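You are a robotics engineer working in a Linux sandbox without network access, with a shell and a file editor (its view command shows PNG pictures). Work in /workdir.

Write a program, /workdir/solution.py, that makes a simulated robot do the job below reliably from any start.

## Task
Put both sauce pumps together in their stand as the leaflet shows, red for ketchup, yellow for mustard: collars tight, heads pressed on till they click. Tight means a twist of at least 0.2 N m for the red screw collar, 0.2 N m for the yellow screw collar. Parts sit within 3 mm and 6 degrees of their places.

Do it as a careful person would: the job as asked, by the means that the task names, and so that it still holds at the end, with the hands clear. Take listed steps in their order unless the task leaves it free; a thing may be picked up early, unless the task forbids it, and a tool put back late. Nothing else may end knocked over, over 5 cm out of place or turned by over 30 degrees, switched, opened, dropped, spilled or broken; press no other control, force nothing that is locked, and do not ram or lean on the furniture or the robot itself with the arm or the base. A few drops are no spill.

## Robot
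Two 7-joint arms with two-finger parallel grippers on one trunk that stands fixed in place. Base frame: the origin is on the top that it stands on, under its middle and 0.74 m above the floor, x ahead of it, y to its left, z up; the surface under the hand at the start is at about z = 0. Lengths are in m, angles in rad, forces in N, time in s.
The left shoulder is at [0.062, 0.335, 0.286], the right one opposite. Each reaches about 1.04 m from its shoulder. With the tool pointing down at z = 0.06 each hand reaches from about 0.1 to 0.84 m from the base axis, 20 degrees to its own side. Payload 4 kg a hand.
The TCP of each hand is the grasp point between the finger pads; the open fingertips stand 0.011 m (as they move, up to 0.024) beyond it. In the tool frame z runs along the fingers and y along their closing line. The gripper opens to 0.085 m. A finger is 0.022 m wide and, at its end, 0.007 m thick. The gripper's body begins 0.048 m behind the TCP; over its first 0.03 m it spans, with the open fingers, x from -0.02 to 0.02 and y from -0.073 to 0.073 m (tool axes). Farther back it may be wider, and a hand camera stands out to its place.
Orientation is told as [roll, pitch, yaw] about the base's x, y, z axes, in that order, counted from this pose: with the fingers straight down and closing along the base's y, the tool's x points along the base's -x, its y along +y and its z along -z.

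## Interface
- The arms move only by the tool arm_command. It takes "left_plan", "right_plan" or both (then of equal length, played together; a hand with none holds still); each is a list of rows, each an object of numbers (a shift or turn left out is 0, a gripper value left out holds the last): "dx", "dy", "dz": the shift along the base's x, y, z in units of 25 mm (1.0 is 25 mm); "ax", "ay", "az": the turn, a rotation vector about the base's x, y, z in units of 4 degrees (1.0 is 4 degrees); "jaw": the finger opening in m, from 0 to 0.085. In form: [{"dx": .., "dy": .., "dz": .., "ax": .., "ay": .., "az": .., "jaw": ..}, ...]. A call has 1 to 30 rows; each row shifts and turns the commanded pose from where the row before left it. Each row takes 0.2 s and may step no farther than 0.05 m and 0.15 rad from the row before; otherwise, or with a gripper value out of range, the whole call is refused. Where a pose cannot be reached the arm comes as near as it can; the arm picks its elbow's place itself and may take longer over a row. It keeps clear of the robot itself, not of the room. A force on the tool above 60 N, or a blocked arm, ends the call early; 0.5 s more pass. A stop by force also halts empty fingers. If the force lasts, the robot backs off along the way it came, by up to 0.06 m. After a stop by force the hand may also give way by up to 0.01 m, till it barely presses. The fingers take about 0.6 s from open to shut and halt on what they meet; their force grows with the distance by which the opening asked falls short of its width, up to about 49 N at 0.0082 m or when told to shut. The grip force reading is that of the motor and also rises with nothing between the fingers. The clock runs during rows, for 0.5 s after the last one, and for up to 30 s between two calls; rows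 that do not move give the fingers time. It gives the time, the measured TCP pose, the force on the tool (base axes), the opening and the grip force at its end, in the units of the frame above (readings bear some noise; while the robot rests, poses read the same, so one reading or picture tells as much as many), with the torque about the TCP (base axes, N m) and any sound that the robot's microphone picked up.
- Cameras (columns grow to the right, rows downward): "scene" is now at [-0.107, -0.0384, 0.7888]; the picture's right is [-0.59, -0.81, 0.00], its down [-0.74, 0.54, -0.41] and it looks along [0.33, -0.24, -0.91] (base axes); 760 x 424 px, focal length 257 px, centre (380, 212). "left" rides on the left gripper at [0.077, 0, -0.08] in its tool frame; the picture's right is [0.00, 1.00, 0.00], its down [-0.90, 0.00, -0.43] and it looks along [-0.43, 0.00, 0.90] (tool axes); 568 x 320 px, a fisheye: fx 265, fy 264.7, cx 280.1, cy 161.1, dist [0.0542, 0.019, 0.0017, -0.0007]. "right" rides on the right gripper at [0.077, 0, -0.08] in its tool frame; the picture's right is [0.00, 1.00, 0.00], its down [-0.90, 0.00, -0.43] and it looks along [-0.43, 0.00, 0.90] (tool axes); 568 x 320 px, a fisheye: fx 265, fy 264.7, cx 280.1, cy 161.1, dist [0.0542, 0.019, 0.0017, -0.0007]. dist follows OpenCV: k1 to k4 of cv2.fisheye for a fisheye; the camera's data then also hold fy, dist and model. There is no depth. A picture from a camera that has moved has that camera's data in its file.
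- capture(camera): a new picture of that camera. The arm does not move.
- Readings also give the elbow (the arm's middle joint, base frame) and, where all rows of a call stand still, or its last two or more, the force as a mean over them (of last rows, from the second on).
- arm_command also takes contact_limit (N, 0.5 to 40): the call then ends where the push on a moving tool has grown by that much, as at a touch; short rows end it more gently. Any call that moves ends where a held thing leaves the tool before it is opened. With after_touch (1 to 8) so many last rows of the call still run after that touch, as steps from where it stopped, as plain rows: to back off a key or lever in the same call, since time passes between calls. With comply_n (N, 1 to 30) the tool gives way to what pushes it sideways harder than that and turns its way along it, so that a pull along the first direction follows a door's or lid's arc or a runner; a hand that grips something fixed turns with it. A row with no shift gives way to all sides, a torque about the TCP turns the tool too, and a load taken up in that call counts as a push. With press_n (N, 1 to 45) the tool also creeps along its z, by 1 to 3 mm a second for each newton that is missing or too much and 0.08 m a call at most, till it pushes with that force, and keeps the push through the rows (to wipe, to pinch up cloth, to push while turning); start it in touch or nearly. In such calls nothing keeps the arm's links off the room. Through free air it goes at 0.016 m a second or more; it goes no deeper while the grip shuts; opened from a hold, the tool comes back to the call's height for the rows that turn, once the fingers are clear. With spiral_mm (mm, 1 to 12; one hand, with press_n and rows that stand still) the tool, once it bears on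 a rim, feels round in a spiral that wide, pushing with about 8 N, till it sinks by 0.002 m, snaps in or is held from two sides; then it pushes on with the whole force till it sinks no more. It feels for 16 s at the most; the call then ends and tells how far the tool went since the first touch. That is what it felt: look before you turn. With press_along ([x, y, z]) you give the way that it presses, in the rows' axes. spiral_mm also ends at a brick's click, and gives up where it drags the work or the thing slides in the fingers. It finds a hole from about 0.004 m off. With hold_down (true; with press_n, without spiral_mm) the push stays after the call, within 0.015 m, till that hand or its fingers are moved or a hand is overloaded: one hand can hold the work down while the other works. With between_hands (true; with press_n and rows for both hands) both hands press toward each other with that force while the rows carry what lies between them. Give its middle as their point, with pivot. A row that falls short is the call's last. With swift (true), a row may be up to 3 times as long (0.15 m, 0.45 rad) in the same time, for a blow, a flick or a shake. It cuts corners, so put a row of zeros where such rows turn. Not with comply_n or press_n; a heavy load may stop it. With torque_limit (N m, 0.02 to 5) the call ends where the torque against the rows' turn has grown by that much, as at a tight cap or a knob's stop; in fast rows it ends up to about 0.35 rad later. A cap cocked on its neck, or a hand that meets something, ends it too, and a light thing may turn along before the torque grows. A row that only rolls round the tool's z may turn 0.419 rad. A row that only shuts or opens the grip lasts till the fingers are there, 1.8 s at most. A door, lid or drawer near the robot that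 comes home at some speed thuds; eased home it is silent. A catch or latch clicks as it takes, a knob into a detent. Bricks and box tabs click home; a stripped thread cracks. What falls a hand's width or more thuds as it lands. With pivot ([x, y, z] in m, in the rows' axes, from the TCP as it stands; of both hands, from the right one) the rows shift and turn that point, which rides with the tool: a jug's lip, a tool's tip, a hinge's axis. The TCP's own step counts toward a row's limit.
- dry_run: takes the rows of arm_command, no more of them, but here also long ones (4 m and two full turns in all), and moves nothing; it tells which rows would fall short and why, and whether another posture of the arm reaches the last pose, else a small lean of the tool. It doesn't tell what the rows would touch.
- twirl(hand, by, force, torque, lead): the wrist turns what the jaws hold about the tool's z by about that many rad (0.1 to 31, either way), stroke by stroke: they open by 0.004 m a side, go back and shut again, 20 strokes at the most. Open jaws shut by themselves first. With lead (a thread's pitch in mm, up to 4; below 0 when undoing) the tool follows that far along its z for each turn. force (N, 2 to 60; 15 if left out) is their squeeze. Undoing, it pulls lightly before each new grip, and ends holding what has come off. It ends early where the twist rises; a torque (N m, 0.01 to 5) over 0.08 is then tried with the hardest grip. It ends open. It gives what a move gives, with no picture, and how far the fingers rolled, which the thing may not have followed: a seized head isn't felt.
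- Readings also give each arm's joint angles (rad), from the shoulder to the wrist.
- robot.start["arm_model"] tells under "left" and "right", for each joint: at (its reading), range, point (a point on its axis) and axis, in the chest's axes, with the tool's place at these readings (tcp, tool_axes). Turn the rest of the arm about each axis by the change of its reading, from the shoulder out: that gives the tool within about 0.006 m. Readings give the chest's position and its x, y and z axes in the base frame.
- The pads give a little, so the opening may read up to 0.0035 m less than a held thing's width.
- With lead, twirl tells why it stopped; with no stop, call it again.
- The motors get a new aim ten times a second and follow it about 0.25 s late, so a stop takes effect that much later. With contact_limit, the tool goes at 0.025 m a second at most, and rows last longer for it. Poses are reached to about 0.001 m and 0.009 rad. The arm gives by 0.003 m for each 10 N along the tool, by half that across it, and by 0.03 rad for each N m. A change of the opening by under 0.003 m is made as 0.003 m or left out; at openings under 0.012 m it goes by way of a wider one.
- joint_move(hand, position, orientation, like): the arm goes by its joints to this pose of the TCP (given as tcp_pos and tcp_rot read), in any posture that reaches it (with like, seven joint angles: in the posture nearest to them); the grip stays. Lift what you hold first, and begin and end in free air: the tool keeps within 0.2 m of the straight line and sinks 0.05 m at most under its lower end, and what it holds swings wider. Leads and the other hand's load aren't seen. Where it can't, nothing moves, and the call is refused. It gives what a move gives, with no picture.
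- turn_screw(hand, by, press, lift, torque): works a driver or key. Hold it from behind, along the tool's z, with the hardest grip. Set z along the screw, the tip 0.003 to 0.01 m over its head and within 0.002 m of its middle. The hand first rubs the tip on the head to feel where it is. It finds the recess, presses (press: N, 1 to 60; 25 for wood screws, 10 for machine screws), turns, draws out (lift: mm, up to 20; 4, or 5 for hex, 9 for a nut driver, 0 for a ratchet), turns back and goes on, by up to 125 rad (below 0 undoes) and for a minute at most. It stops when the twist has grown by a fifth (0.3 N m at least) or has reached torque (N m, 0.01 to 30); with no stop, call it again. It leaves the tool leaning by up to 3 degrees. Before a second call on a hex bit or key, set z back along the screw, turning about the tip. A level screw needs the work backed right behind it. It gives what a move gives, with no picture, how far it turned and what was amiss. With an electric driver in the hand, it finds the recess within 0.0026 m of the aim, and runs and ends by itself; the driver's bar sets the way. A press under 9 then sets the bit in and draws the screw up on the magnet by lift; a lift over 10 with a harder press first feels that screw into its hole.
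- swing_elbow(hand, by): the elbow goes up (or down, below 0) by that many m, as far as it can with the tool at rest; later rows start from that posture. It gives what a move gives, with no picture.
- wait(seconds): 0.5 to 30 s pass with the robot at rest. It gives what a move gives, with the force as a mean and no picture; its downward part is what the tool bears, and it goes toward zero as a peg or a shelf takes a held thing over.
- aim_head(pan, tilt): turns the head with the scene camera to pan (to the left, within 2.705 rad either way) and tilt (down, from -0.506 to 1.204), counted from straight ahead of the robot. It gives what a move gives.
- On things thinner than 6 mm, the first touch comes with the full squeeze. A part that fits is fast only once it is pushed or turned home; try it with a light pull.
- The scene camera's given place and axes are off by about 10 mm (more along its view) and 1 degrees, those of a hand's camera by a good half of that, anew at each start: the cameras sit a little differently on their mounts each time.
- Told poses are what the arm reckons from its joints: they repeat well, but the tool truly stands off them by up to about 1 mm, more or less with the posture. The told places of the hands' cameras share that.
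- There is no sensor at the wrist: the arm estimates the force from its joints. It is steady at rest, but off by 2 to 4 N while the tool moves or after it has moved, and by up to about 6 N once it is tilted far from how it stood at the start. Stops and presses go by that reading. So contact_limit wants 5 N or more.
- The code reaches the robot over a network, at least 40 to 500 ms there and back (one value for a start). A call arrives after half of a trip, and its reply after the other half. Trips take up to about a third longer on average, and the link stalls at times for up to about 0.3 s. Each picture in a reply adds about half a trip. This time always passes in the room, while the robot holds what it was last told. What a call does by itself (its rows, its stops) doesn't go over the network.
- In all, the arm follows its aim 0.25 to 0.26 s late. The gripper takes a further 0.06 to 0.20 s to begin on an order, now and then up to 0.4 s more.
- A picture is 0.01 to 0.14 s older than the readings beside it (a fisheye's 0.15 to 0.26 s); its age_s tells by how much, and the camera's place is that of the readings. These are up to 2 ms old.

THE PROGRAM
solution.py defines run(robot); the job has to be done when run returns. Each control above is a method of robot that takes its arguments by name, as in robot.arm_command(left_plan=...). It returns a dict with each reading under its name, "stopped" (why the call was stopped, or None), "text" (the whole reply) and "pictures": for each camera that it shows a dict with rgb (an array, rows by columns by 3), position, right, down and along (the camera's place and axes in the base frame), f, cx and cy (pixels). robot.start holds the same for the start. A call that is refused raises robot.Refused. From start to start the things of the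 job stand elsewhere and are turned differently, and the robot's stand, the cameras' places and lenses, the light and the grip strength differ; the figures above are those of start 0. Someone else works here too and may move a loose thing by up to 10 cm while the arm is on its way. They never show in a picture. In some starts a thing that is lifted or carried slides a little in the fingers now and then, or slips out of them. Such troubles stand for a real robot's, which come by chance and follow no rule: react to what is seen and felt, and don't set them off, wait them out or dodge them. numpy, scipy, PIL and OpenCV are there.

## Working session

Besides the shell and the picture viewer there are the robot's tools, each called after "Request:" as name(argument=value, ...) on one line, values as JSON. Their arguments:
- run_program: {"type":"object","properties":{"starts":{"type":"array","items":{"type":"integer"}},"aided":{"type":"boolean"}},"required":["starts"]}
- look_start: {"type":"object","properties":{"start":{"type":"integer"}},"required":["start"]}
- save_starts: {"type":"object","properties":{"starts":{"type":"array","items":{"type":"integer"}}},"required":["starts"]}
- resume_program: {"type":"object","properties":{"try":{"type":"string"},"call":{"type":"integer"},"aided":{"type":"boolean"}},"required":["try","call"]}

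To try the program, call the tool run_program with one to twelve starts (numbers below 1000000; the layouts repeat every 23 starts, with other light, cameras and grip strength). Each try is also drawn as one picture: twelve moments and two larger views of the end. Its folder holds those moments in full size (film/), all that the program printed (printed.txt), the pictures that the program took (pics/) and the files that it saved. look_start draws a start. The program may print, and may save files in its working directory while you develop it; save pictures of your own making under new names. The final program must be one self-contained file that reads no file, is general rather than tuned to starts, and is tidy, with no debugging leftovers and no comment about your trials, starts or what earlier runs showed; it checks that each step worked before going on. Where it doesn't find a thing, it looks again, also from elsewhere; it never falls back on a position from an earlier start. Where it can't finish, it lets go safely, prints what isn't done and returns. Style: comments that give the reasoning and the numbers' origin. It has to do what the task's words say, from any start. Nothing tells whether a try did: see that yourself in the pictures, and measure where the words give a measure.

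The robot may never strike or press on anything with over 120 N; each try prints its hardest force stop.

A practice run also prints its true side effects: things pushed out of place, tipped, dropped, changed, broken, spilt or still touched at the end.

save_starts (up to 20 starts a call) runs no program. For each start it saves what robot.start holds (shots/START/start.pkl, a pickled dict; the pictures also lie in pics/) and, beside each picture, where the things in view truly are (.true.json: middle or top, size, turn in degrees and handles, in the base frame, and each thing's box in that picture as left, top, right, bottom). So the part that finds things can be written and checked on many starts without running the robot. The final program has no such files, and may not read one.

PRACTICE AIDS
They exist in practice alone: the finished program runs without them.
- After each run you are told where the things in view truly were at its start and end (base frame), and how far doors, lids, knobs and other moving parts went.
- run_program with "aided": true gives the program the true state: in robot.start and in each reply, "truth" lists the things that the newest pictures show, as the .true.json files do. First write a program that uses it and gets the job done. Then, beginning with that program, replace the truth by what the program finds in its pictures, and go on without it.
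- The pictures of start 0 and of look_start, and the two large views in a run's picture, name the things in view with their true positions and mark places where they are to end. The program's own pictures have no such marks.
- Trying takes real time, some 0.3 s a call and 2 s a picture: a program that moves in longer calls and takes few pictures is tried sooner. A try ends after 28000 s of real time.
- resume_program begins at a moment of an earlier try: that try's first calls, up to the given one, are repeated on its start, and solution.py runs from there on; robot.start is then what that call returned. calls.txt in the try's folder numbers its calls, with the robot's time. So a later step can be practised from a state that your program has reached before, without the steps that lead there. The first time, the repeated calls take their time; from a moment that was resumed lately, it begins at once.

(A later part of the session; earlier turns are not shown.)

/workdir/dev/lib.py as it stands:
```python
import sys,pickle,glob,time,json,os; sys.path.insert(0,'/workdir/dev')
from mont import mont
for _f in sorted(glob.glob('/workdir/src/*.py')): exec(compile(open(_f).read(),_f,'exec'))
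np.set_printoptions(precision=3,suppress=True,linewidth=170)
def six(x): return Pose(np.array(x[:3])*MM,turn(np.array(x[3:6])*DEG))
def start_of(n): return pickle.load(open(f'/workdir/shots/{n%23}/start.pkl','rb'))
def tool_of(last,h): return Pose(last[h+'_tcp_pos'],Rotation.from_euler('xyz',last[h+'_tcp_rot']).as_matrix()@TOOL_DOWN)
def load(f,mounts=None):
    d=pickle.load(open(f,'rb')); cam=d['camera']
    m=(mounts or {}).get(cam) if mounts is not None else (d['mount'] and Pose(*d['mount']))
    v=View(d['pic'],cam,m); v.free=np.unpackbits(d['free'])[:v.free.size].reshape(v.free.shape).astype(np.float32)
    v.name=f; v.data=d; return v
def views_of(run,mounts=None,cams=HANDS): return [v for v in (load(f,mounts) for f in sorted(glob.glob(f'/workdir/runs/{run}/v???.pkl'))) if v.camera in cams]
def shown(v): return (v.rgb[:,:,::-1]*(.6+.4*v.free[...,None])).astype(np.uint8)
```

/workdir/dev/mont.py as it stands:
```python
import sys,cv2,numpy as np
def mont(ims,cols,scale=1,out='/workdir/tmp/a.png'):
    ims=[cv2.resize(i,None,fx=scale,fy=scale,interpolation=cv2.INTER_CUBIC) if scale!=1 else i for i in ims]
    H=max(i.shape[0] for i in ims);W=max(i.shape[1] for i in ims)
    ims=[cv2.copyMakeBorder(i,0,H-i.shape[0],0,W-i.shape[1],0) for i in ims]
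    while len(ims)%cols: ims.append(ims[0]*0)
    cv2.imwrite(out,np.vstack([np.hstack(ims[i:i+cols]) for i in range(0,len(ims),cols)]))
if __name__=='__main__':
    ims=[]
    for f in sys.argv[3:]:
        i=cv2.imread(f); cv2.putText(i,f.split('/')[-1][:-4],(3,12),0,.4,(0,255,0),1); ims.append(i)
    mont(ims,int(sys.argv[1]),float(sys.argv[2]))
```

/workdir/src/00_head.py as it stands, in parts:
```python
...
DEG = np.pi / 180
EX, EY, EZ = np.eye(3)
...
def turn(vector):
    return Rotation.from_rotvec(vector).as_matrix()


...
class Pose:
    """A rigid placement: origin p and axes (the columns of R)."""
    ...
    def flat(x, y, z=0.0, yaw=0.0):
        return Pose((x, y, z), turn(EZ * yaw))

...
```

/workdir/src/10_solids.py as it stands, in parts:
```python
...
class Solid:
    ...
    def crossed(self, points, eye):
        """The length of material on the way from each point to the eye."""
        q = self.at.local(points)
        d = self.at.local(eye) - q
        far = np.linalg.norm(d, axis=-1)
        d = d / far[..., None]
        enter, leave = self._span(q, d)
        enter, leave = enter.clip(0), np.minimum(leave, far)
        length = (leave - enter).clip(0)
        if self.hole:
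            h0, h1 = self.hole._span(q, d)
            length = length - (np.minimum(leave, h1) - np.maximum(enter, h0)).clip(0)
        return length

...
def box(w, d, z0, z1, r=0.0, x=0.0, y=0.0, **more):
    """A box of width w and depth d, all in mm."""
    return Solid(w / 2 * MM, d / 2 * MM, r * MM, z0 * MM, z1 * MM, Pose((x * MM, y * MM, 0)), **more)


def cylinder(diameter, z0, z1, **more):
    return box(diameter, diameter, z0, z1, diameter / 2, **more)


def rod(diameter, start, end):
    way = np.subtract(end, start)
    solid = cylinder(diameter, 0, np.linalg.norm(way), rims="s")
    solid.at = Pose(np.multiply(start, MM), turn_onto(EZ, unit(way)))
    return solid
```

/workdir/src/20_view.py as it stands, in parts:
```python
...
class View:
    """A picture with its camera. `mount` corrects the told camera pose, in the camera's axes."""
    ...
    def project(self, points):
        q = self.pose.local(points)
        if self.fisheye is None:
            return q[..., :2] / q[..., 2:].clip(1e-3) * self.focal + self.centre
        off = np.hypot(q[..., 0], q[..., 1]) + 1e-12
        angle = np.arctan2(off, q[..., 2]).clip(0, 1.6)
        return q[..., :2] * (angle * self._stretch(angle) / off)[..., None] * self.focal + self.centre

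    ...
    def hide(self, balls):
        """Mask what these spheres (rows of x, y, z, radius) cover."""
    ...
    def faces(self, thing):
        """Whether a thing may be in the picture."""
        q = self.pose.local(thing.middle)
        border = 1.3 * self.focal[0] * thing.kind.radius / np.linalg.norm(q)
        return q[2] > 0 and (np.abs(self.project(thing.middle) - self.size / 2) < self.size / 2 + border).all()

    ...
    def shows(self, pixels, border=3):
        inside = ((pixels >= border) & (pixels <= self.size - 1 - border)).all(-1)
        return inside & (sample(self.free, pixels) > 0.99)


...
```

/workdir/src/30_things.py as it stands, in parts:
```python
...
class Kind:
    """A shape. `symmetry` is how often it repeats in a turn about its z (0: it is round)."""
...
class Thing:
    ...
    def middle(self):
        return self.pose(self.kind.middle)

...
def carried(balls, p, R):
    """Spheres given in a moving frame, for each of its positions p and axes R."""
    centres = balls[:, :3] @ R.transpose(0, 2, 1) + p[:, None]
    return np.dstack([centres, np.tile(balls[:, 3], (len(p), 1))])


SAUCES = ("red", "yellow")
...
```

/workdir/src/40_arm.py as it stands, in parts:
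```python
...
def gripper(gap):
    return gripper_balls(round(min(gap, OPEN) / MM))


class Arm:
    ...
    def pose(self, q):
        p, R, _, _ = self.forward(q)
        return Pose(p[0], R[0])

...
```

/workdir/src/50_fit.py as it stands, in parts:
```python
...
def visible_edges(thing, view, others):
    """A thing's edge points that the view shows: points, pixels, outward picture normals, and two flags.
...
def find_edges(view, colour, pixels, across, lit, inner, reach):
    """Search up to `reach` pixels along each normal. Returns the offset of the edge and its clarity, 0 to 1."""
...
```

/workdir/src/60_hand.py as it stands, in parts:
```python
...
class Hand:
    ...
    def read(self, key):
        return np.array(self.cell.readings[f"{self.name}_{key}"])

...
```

View /workdir/tmp/a.png

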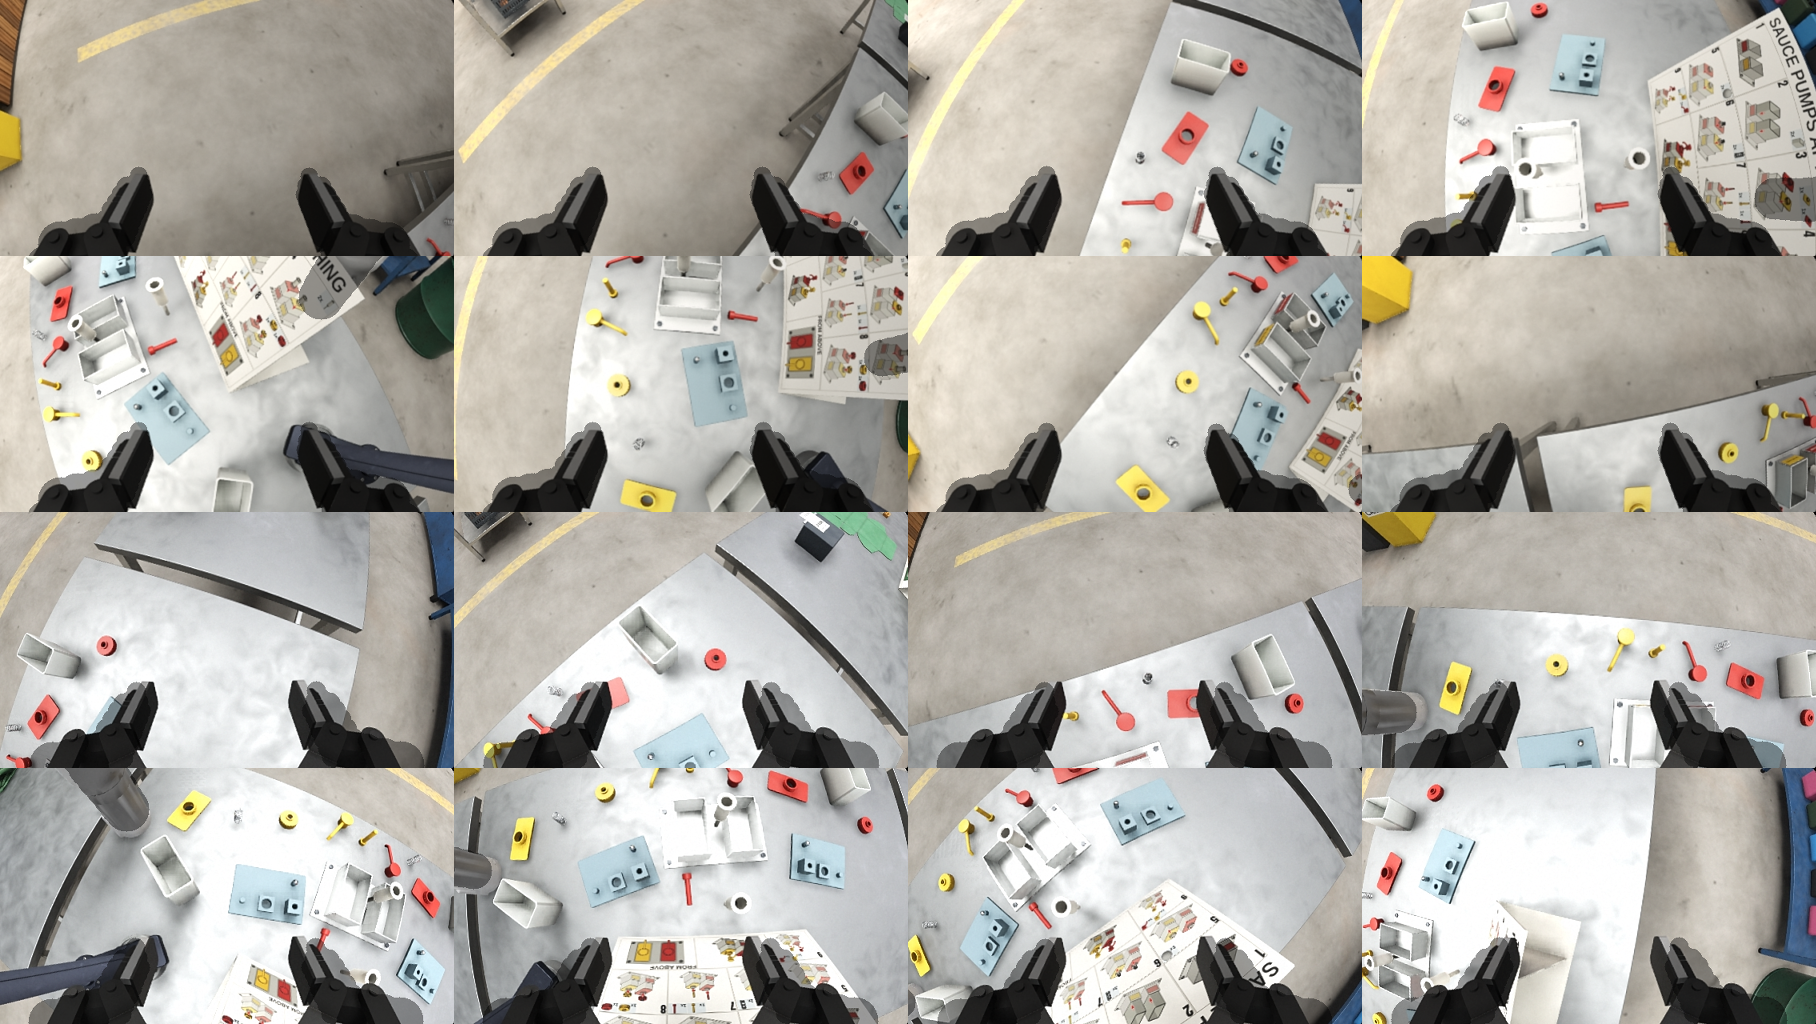

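```bash
cd /workdir && cat > src/35_parts.py <<'E'

# The shapes, in mm, as measured in close pictures. A part's frame has its foot at the origin and z up.
# The stand's x runs along the row of bays; its labels face -y, the red one on the bay at -x.
BAY_X = {"red": -52.2, "yellow": 52.2}
STAND = Kind("stand", [box(228, 138, 0, 6, rims="t"),
                       *(box(65, 117, 6, 55, x=x, hole=box(60, 112, 6, 55, rims="t")) for x in BAY_X.values()),
                       *(cylinder(10, 6, 8, x=x, y=y, rims="t") for x in (-103, 103) for y in (-58, 58))])
JAR = Kind("jar", [box(58, 110, 0, 100, 6, hole=box(54, 106, 2, 100, 4, rims="t"))], 2)
LID = Kind("lid", [box(52, 104, 0, 6, 4, rims=""), box(58, 110, 6, 9, 5, hole=cylinder(26.6, 6, 9, rims="")),
                   cylinder(34, 9, 25, hole=cylinder(26.6, 9, 25, rims="t"), rims="ts")], 2)
BARREL = Kind("barrel", [cylinder(10, 0, 46, rims="s"), cylinder(18, 44, 51, rims=""),
                         cylinder(26, 51, 110, hole=cylinder(20, 66, 110, rims=""), rims="s"),
                         cylinder(34, 110, 113, hole=cylinder(20, 110, 113, rims="t"), rims="tb")], 0)
BALL = Kind("ball", [cylinder(12, 0, 12, rims="o")], 0)
SPRING = Kind("spring", [cylinder(18, 0, 40)], 0)
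PLUNGER = Kind("plunger", [cylinder(19, 0, 10), cylinder(10, 10, 66, rims="ts")], 0)
COLLAR = Kind("collar", [cylinder(45, 0, 18), cylinder(18, 18, 24, hole=cylinder(12, 18, 24, rims="t"), rims="t")], 0)
HEAD = Kind("head", [cylinder(26, 0, 25, rims="bs"), cylinder(35, 25, 30, rims="tb"),
                     rod(7, (0, -13, 19), (0, -69, 19)), rod(7, (0, -69, 19), (0, -76, 6))])
BOARD = Kind("board", [box(160, 110, 0, 10), box(28, 28, 10, 40, x=50, y=25, hole=cylinder(12, 10, 40, rims="t")),
                       box(31, 31, 10, 26, y=25, hole=cylinder(21, 10, 26, rims="t")),
                       cylinder(10, 10, 26, x=-50, y=25, rims="s"), cylinder(10, 10, 22, x=50, y=-30, rims="")])
E
cat >> dev/lib.py <<'E'
M3={'right':six([-0.95,-0.38,-7.33,.93,.08,.73]),'left':six([6.07,.88,-1.09,-.19,-.01,-.14])}
def load_old(f,cam='right',mounts=M3):
    d=pickle.load(open(f,'rb')); v=View(d['pic'],cam,mounts[cam]); v.name=f; v.data=d
    P=tool_of(d['last'],cam); v.hide(carried(gripper(min(max(d['last'][cam+'_finger_gap'],0),.085)),P.p[None],P.R[None])[0]); return v
def crop(v,things,others=(),z=4,pad=10,reach=2,draw=True):
    things=[t for t in things if v.faces(t)]
    if not things: return np.zeros((10,10,3),np.uint8)
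    uv=np.vstack([v.project(t.pose(t.kind.skin)) for t in things])
    lo,hi=np.maximum(uv.min(0)-pad,0).astype(int),np.minimum(uv.max(0)+pad,v.size).astype(int)
    if (hi-lo).min()<3: return np.zeros((10,10,3),np.uint8)
    if z>20: z=z/(hi-lo).max()
    im=cv2.resize(shown(v)[lo[1]:hi[1],lo[0]:hi[0]],None,fx=z,fy=z,interpolation=cv2.INTER_CUBIC)
    for t in things if draw else ():
        P,px,ac,lit,inner=visible_edges(t,v,[o for o in [*things,*others] if o is not t])
        if not len(P): continue
        o,c=find_edges(v,t.colour,px,ac,lit,inner,reach)
        for a,b,w in zip(px,px+o[:,None]*ac,c):
            A=tuple(((a-lo+.5)*z-.5).round().astype(int).tolist()); B=tuple(((b-lo+.5)*z-.5).round().astype(int).tolist())
            if w>.3: cv2.line(im,A,B,(0,200,0),1)
            cv2.circle(im,A,1,(255,60,0) if w>.3 else (255,0,255),-1)
    return im
E
cat > tmp/t.py <<'E'
exec(open('dev/lib.py').read())
d=pickle.load(open('runs/007_start3/lid0.pkl','rb')); 
for t in d['truth']: print(t)
E
python3 tmp/t.py; grep -A17 "start 3 " tmp/list.txt; ls runs/005_start3 runs/006_start3 runs/008_start3 runs/009_start3 | grep pkl | tr '\n' ' '
```

```text
{'name': 'sauce jar', 'centre': [0.294, -0.386, 0.05], 'size': [0.058, 0.11, 0.1], 'yaw': -172.0, 'tilt': 0, 'foot_top_z': [0.0, 0.1]}
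{'name': 'red jar lid', 'centre': [0.52, -0.13, 0.271], 'size': [0.058, 0.11, 0.025], 'yaw': 179.0, 'tilt': 0, 'foot_top_z': [0.258, 0.283]}
{'name': 'pump barrel', 'centre': [0.389, -0.365, 0.057], 'size': [0.034, 0.034, 0.113], 'yaw': 174.0, 'tilt': 0, 'foot_top_z': [0.0, 0.113]}
{'name': 'valve ball', 'centre': [0.422, -0.134, 0.027], 'size': [0.012, 0.012, 0.012], 'yaw': 81.0, 'tilt': 0, 'foot_top_z': [0.021, 0.033]}
{'name': 'pump spring', 'centre': [0.649, -0.152, 0.02], 'size': [0.018, 0.018, 0.04], 'yaw': -33.0, 'tilt': 0, 'foot_top_z': [0.0, 0.04]}
{'name': 'red plunger', 'centre': [0.356, 0.096, 0.033], 'size': [0.019, 0.019, 0.066], 'yaw': 62.0, 'tilt': 0, 'foot_top_z': [0.0, 0.066]}
{'name': 'sauce jar', 'centre': [0.474, 0.531, 0.05], 'size': [0.058, 0.11, 0.1], 'yaw': -6.0, 'tilt': 0, 'foot_top_z': [0.0, 0.1]}
{'name': 'yellow jar lid', 'centre': [0.547, 0.391, 0.013], 'size': [0.058, 0.11, 0.025], 'yaw': 53.0, 'tilt': 0, 'foot_top_z': [0.0, 0.025]}
{'name': 'pump barrel', 'centre': [0.443, 0.088, 0.063], 'size': [0.034, 0.034, 0.113], 'yaw': -40.0, 'tilt': 0, 'foot_top_z': [0.006, 0.119]}
{'name': 'pump spring', 'centre': [0.573, 0.191, 0.02], 'size': [0.018, 0.018, 0.04], 'yaw': 35.0, 'tilt': 0, 'foot_top_z': [0.0, 0.04]}
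{'name': 'yellow plunger', 'centre': [0.338, 0.143, 0.033], 'size': [0.019, 0.019, 0.066], 'yaw': 103.0, 'tilt': 0, 'foot_top_z': [0.0, 0.066]}
{'name': 'red screw collar', 'centre': [0.585, -0.007, 0.012], 'size': [0.045, 0.045, 0.024], 'yaw': -53.0, 'tilt': 0, 'foot_top_z': [0.0, 0.024]}
{'name': 'red pump head', 'centre': [0.522, -0.144, 0.015], 'size': [0.036, 0.097, 0.03], 'yaw': -57.0, 'tilt': 0, 'foot_top_z': [0.0, 0.03]}
{'name': 'yellow screw collar', 'centre': [0.386, 0.502, 0.012], 'size': [0.045, 0.045, 0.024], 'yaw': 43.0, 'tilt': 0, 'foot_top_z': [0.0, 0.024]}
{'name': 'yellow pump head', 'centre': [0.61, 0.088, 0.015], 'size': [0.036, 0.097, 0.03], 'yaw': 56.0, 'tilt': 0, 'foot_top_z': [0.0, 0.03]}
{'name': 'drying board', 'centre': [0.384, -0.178, 0.02], 'size': [0.16, 0.11, 0.04], 'yaw': 81.0, 'tilt': 0, 'foot_top_z': [0.0, 0.04]}
== start 3 16 [0.3927, 0.2403, 0.3656] [0.4383, -0.1387, 0.3342] [0.093, 0.998] [-0.0001, 0.0, 0.2857]
   pump barrel          [0.389, -0.365, 0.057] [0.034, 0.034, 0.113] 174.0 0 
   pump barrel          [0.443, 0.088, 0.063] [0.034, 0.034, 0.113] -40.0 0 
   pump spring          [0.573, 0.191, 0.02] [0.018, 0.018, 0.04] 35.0 0 
   pump spring          [0.649, -0.152, 0.02] [0.018, 0.018, 0.04] -33.0 0 
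   red jar lid          [0.598, -0.379, 0.013] [0.058, 0.11, 0.025] 163.0 0 
   red plunger          [0.356, 0.096, 0.033] [0.019, 0.019, 0.066] 62.0 0 
   red pump head        [0.522, -0.144, 0.015] [0.036, 0.097, 0.03] -57.0 0 
   red screw collar     [0.585, -0.007, 0.012] [0.045, 0.045, 0.024] -53.0 0 
   sauce jar            [0.294, -0.386, 0.05] [0.058, 0.11, 0.1] -172.0 0 
   sauce jar            [0.474, 0.531, 0.05] [0.058, 0.11, 0.1] -6.0 0 
   valve ball           [0.369, 0.247, 0.027] [0.012, 0.012, 0.012] 67.0 0 
   valve ball           [0.422, -0.134, 0.027] [0.012, 0.012, 0.012] 81.0 0 
   yellow jar lid       [0.547, 0.391, 0.013] [0.058, 0.11, 0.025] 53.0 0 
   yellow plunger       [0.338, 0.143, 0.033] [0.019, 0.019, 0.066] 103.0 0 
   yellow pump head     [0.61, 0.088, 0.015] [0.036, 0.097, 0.03] 56.0 0 
   yellow screw collar  [0.386, 0.502, 0.012] [0.045, 0.045, 0.024] 43.0 0 
== start 4 16 [0.4416, 0.1293, 0.3007] [0.3709, -0.2713, 0.3367] [-0.086, 1.051] [0.0002, 0.0, 0.2858]
part0.pkl part1.pkl part2.pkl part3.pkl part4.pkl part5.pkl part6.pkl part7.pkl part8.pkl stand0.pkl stand1.pkl stand10.pkl stand11.pkl stand2.pkl stand3.pkl stand4.pkl stand5.pkl stand6.pkl stand7.pkl stand8.pkl stand9.pkl grip0.pkl grip1.pkl grip2.pkl grip3.pkl grip4.pkl lstand0.pkl lstand1.pkl lstand2.pkl lstand3.pkl lstand4.pkl lstand5.pkl stand0.pkl stand1.pkl stand2.pkl stand3.pkl stand4.pkl stand5.pkl stand6.pkl stand7.pkl stand8.pkl ball_in.pkl ball_over.pkl ball_post.pkl barrel_in.pkl barrel_over.pkl barrel_post.pkl collar0.pkl collar1.pkl jar_in.pkl jar_over.pkl jar_post.pkl lid_in.pkl lid_over.pkl lid_post.pkl plunger_in.pkl plunger_over.pkl plunger_post.pkl spring_in.pkl spring_over.pkl spring_post.pkl stem0.pkl stem1.pkl ball_in.pkl ball_over.pkl ball_post.pkl barrel_in.pkl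 barrel_over.pkl barrel_post.pkl jar_in.pkl jar_over.pkl jar_post.pkl lid_in.pkl lid_over.pkl lid_post.pkl plunger_in.pkl plunger_over.pkl spring_in.pkl spring_over.pkl spring_post.pkl 
```

```bash
cd /workdir && cat >> dev/lib.py <<'E'
NAMES={'sauce jar':'JAR','jar lid':'LID','pump barrel':'BARREL','valve ball':'BALL','pump spring':'SPRING','plunger':'PLUNGER','screw collar':'COLLAR','pump head':'HEAD','drying board':'BOARD','leaflet':'LEAFLET'}
def from_truth(t):
    n=t['name']; col=n.split()[0] if n.split()[0] in SAUCES else None
    k=globals().get(NAMES.get(n[len(col)+1:] if col else n,'_none'))
    if k is None: return None
    col=col or {'SPRING':'wire','BOARD':'blue'}.get(k.name.upper())
    R=turn(EZ*t['yaw']*DEG)
    c=np.array([0,-.0305 if k is HEAD else 0,t['size'][2]/2])
    th=Thing(k,Pose(np.array(t['centre'])-R@c,R),col); th.true_tilt=t['tilt']; th.true_centre=np.array(t['centre']); return th
def truth_things(tr): return [x for x in map(from_truth,tr) if x]
E
cat > tmp/t.py <<'E'
exec(open('dev/lib.py').read())
vs=[load_old(f) for f in sorted(glob.glob('runs/005_start3/part?.pkl'))]
T={}
for v in vs:
    for t in truth_things(v.data['truth']): T[(str(t),*t.pose.p.round(2))]=t
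T=list(T.values()); st=Thing(STAND,Pose.flat(.45,.05,0,90*DEG)); T.append(st)
ims=[]
for t in T:
    near=sorted([v for v in vs if v.faces(t) and v.shows(v.project(t.middle[None]))[0]],key=lambda v:np.linalg.norm(v.pose.p-t.middle))
    if near and t.kind is not STAND: ims.append(crop(near[0],[t],[o for o in T if o is not t],z=330,pad=6))
mont(ims,5)
E
python3 tmp/t.py
```

```text
(no output)
```

View /workdir/tmp/a.png

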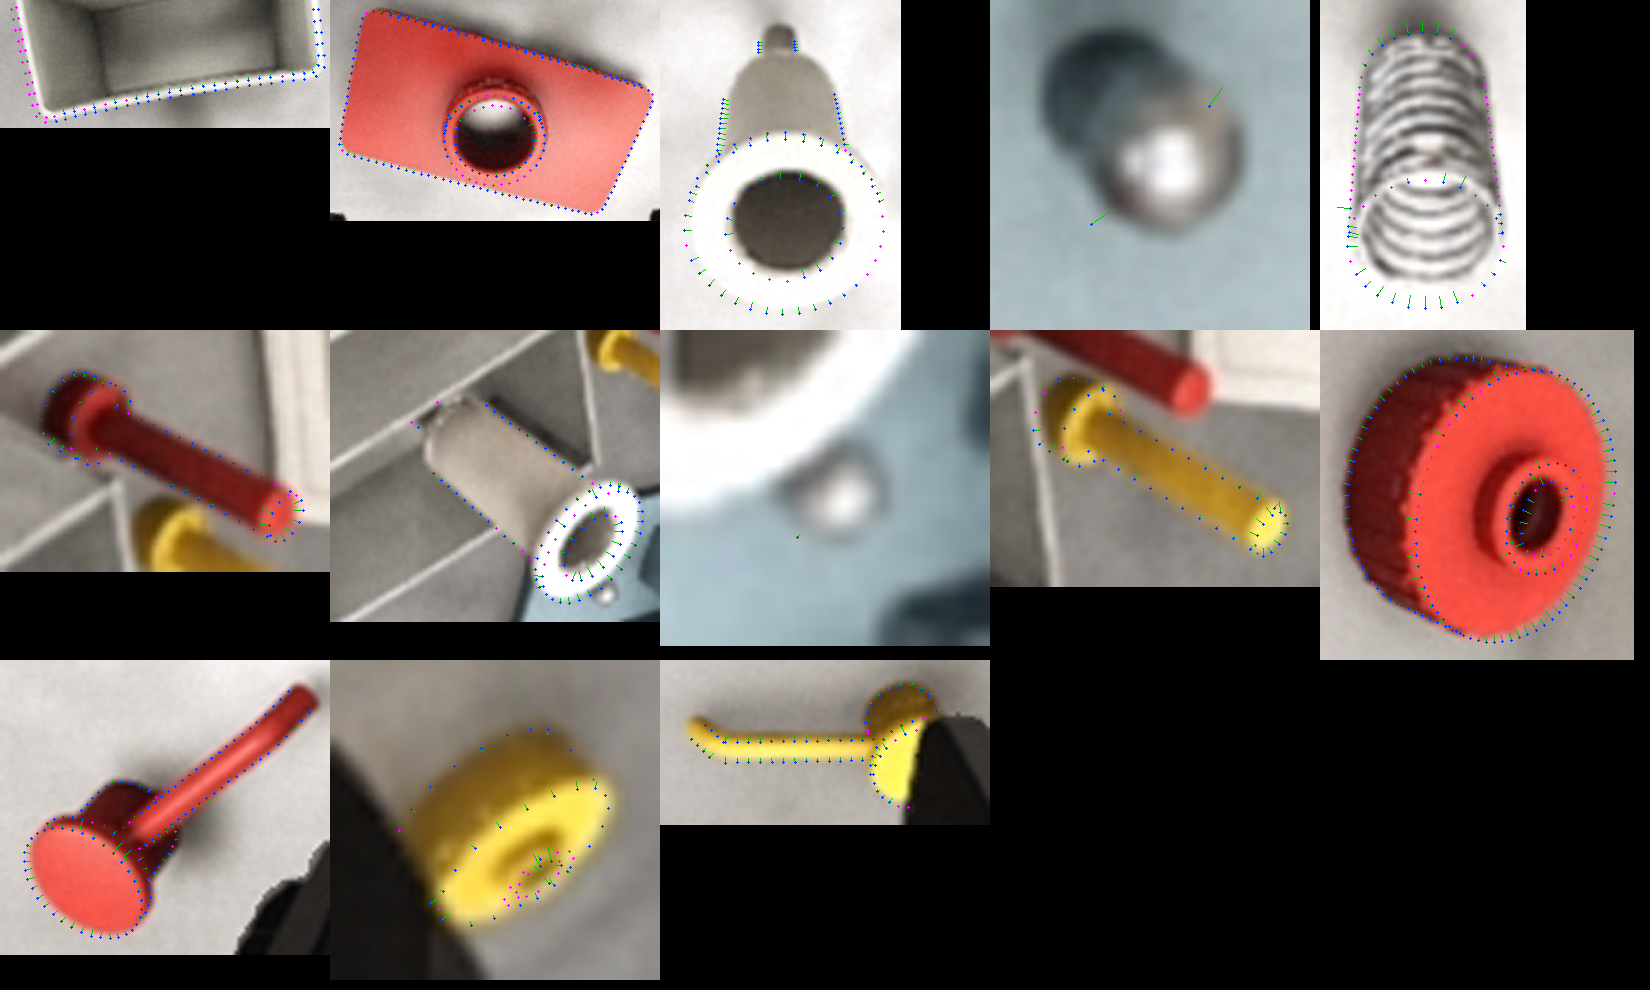

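```bash
cd /workdir && python3 - <<'E'
s=open('src/10_solids.py').read()
s=s.replace('''        length = (leave - enter).clip(0)
''','''        length = (leave - enter).clip(0) * (self.rims != "o")
''')
open('src/10_solids.py','w').write(s)
E
cat > tmp/t.py <<'E'
exec(open('dev/lib.py').read())
import re
print(open('runs/007_start3/solution.py').read()[-2500:])
ims=[]
for n in ('lid','barrel','head','collar','plunger'):
    for k in range(3):
        v=load_old(f'runs/007_start3/{n}{k}.pkl','left'); ims.append(v.rgb[40:280,140:430,::-1].copy())
mont(ims,5,1.3)
E
python3 tmp/t.py
```

```text
):
    for t in r.get('truth') or []:
        if any(n in t['name'] for n in names): print('      T',t['name'],t['centre'],t['yaw'],t['tilt'],t['foot_top_z'])
def run(robot):
    x=X(robot); ch={h:Chain(robot.start,h) for h in ('left','right')}
    G=np.array([.52,-.1,.27])
    p,R=look_pose(G,[0,-1,-.0],.17,[0,0,-1]); print(p,R)
    jm(x,'right',[.45,-.35,.33],down(0),ch)
    if not jm(x,'left',p,R,ch):
        p,R=look_pose(G,[0,-1,-.15],.17,[0,0,1]); jm(x,'left',p,R,ch)
    a=np.radians(-57); hd=np.array([.522,-.144])+.0305*np.array([-np.sin(a),np.cos(a)]); print(hd)
    # name, xy, yaw, width, tip height, middle height
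    for n,xy,yaw,w,zt,zm in [('lid',(.598,-.379),-17,.033,.012,.012),('barrel',(.389,-.365),-20,.034,.100,.057),('collar',(.585,-.007),0,.045,.008,.012),('head',hd,-57,.036,.018,.012),('spring',(.649,-.152),0,.018,.028,.02),('plunger',(.356,.096),0,.010,.045,.033),('ball',(.422,-.134),-9,.012,.022,.027),('jar',(.294,-.386),-82,.058,.07,.05)]:
        h='right'; R=down(yaw); z=zt+tip(w)
        if n=='plunger':
            jm(x,'left',[.45,.4,.4],down(0),ch); R=down(180)
        jm(x,h,[*xy,.3 if n=='plunger' else .2],R,ch); jaw(x,h,min(w+.024,.085))
        x.go(h,[*xy,z+.04],R); still(x,h,n+'_pre'); x.go(h,[*xy,z],R,step=.015)
        r=jaw(x,h,w-.003 if n in('spring','ball','barrel') else 0); say(r,h)
        x.go(h,[*xy,.3 if n=='plunger' else .22],R,step=.03); r=still(x,h,n+'_held'); tr(r,n)
        off=z-zm
        if n=='plunger':
            jm(x,h,G+[0,-.1,.1],down(0),ch); jm(x,'left',p,R_l,ch)
        R_l=x.pose('left')[1]
        for k,(yw,tl) in enumerate([(0,0),(-90,0),(-90,55)] if n not in('ball',) else [(-90,0)]):
            Rr=rot([np.radians(tl),0,0])@down(yw)
            if n=='head' and k==0: Rr=down(-90); 
            if n=='head' and k==1: Rr=down(0)
            if n=='jar' and k!=1: continue
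            back=np.array([0,-.06 if n in('jar',) else -.03 if n in ('lid','barrel','head') else 0,0])
            if jm(x,h,G+back-Rr[:,2]*off,Rr,ch): r=still(x,'left',f'{n}{k}'); tr(r,n); print(x.last['right_finger_gap'])
        jm(x,h,G+[0,-.12,.08],down(-45),ch)
        if n=='plunger': jm(x,'left',[.45,.4,.4],down(0),ch)
        jm(x,h,[*xy,.3 if n=='plunger' else .22],R,ch); x.go(h,[*xy,z+.02],R); r=x.go(h,[*xy,z],R,step=.005)
        jaw(x,h,min(w+.024,.085)); x.go(h,[*xy,.3 if n=='plunger' else .2],R); tr(still(x,h,n+'_post'),n)
        if n=='plunger':
            jm(x,h,G+[0,-.2,.1],down(0),ch); jm(x,'left',p,R_l,ch)
```

View /workdir/tmp/a.png

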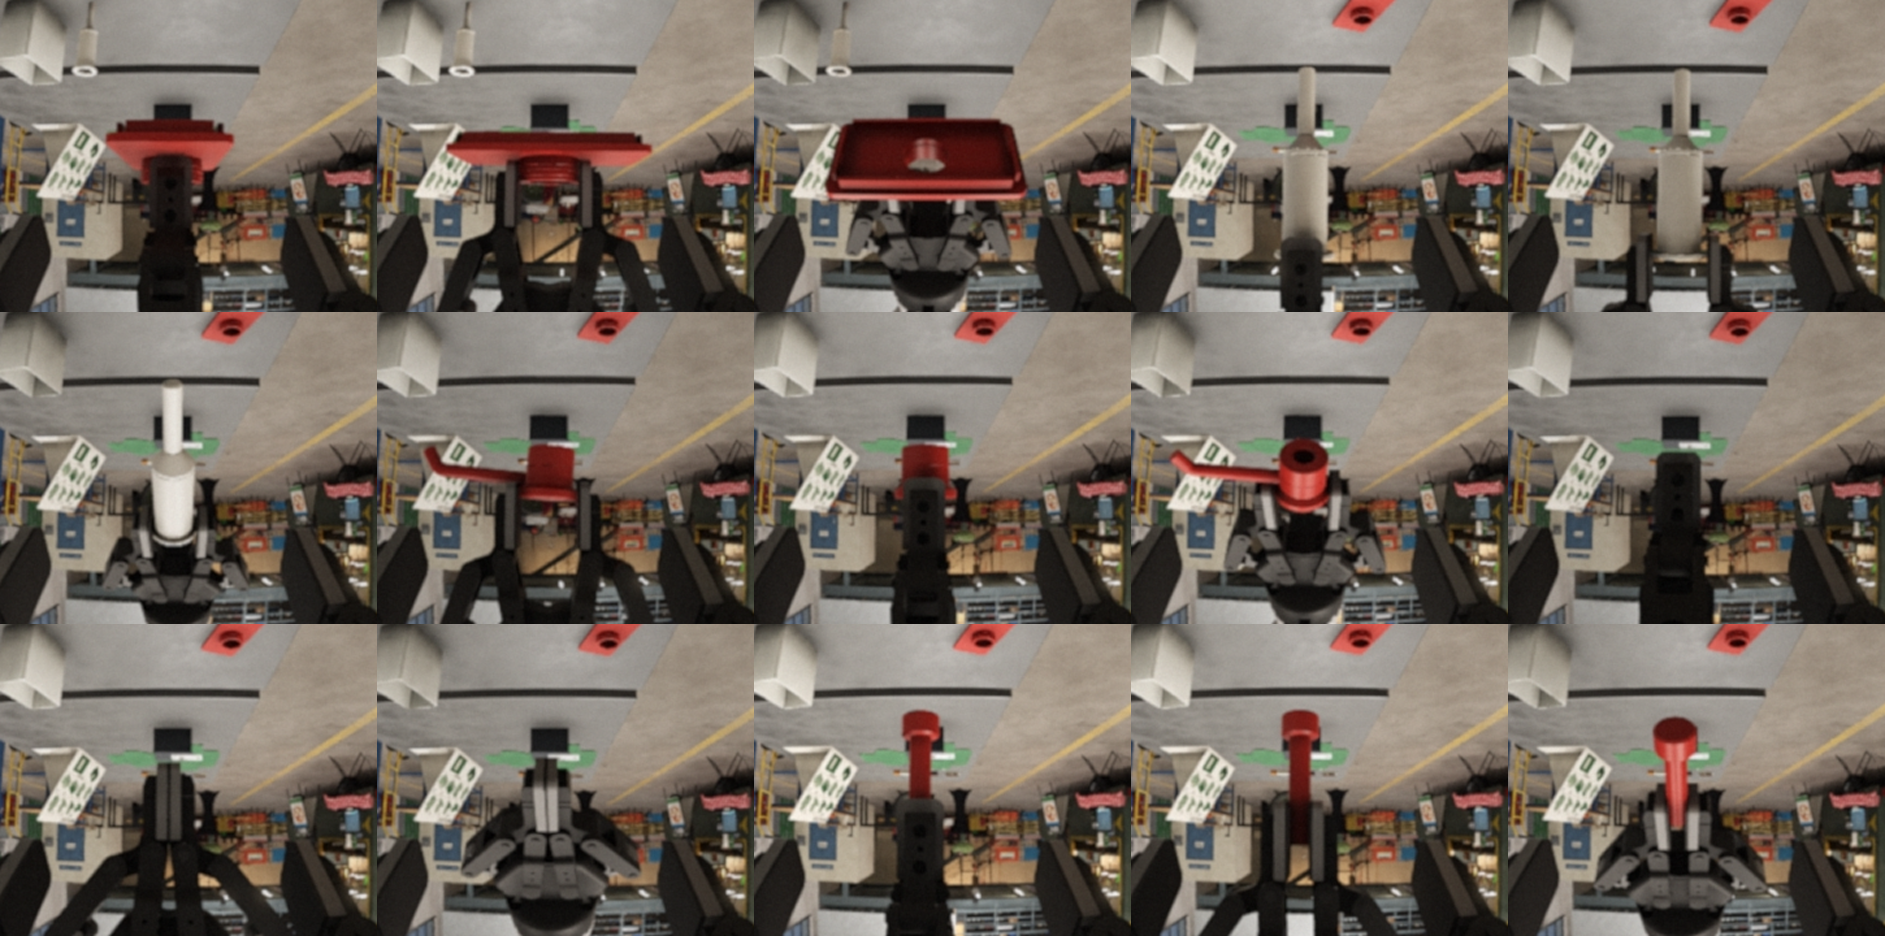

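```bash
cd /workdir && cat > tmp/t.py <<'E'
exec(open('dev/lib.py').read())
ims=[]
for run in ('013_start0','014_start26','014_start28'):
    vs=views_of(run)
    L=[t for v in vs for t in v.data['truth'] or [] if t['name']=='leaflet']
    if not L: print(run,'none'); continue
    t=L[0]; P=Pose.flat(*t['centre'][:2],0,t['yaw']*DEG); print(t)
    c=np.array([[x,y,z] for x in(-.21,.21) for y in(-.0965,.0965) for z in(0,.265)])
    sc=sorted(vs,key=lambda v:-v.shows(v.project(P(c))).sum())[:4]
    for v in sc:
        im=shown(v)
        for i in range(8):
            for j in range(i):
                if (np.abs(c[i]-c[j])>0).sum()==1:
                    cv2.polylines(im,[v.project(P(np.linspace(c[i],c[j],20))).round().astype(np.int32)],False,(0,0,255) if c[i,1]<0 and c[j,1]<0 else (0,255,0),1)
        ims.append(im)
mont(ims,3,1.1)
E
python3 tmp/t.py
```

```text
{'name': 'leaflet', 'centre': [0.418, 0.161, 0.133], 'size': [0.42, 0.193, 0.265], 'yaw': -20.0, 'tilt': 0, 'foot_top_z': [0.0, 0.265]}
{'name': 'leaflet', 'centre': [0.197, -0.047, 0.133], 'size': [0.42, 0.193, 0.265], 'yaw': 88.0, 'tilt': 0, 'foot_top_z': [0.0, 0.265]}
{'name': 'leaflet', 'centre': [0.21, -0.231, 0.133], 'size': [0.42, 0.193, 0.265], 'yaw': 136.0, 'tilt': 0, 'foot_top_z': [0.0, 0.265]}
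```

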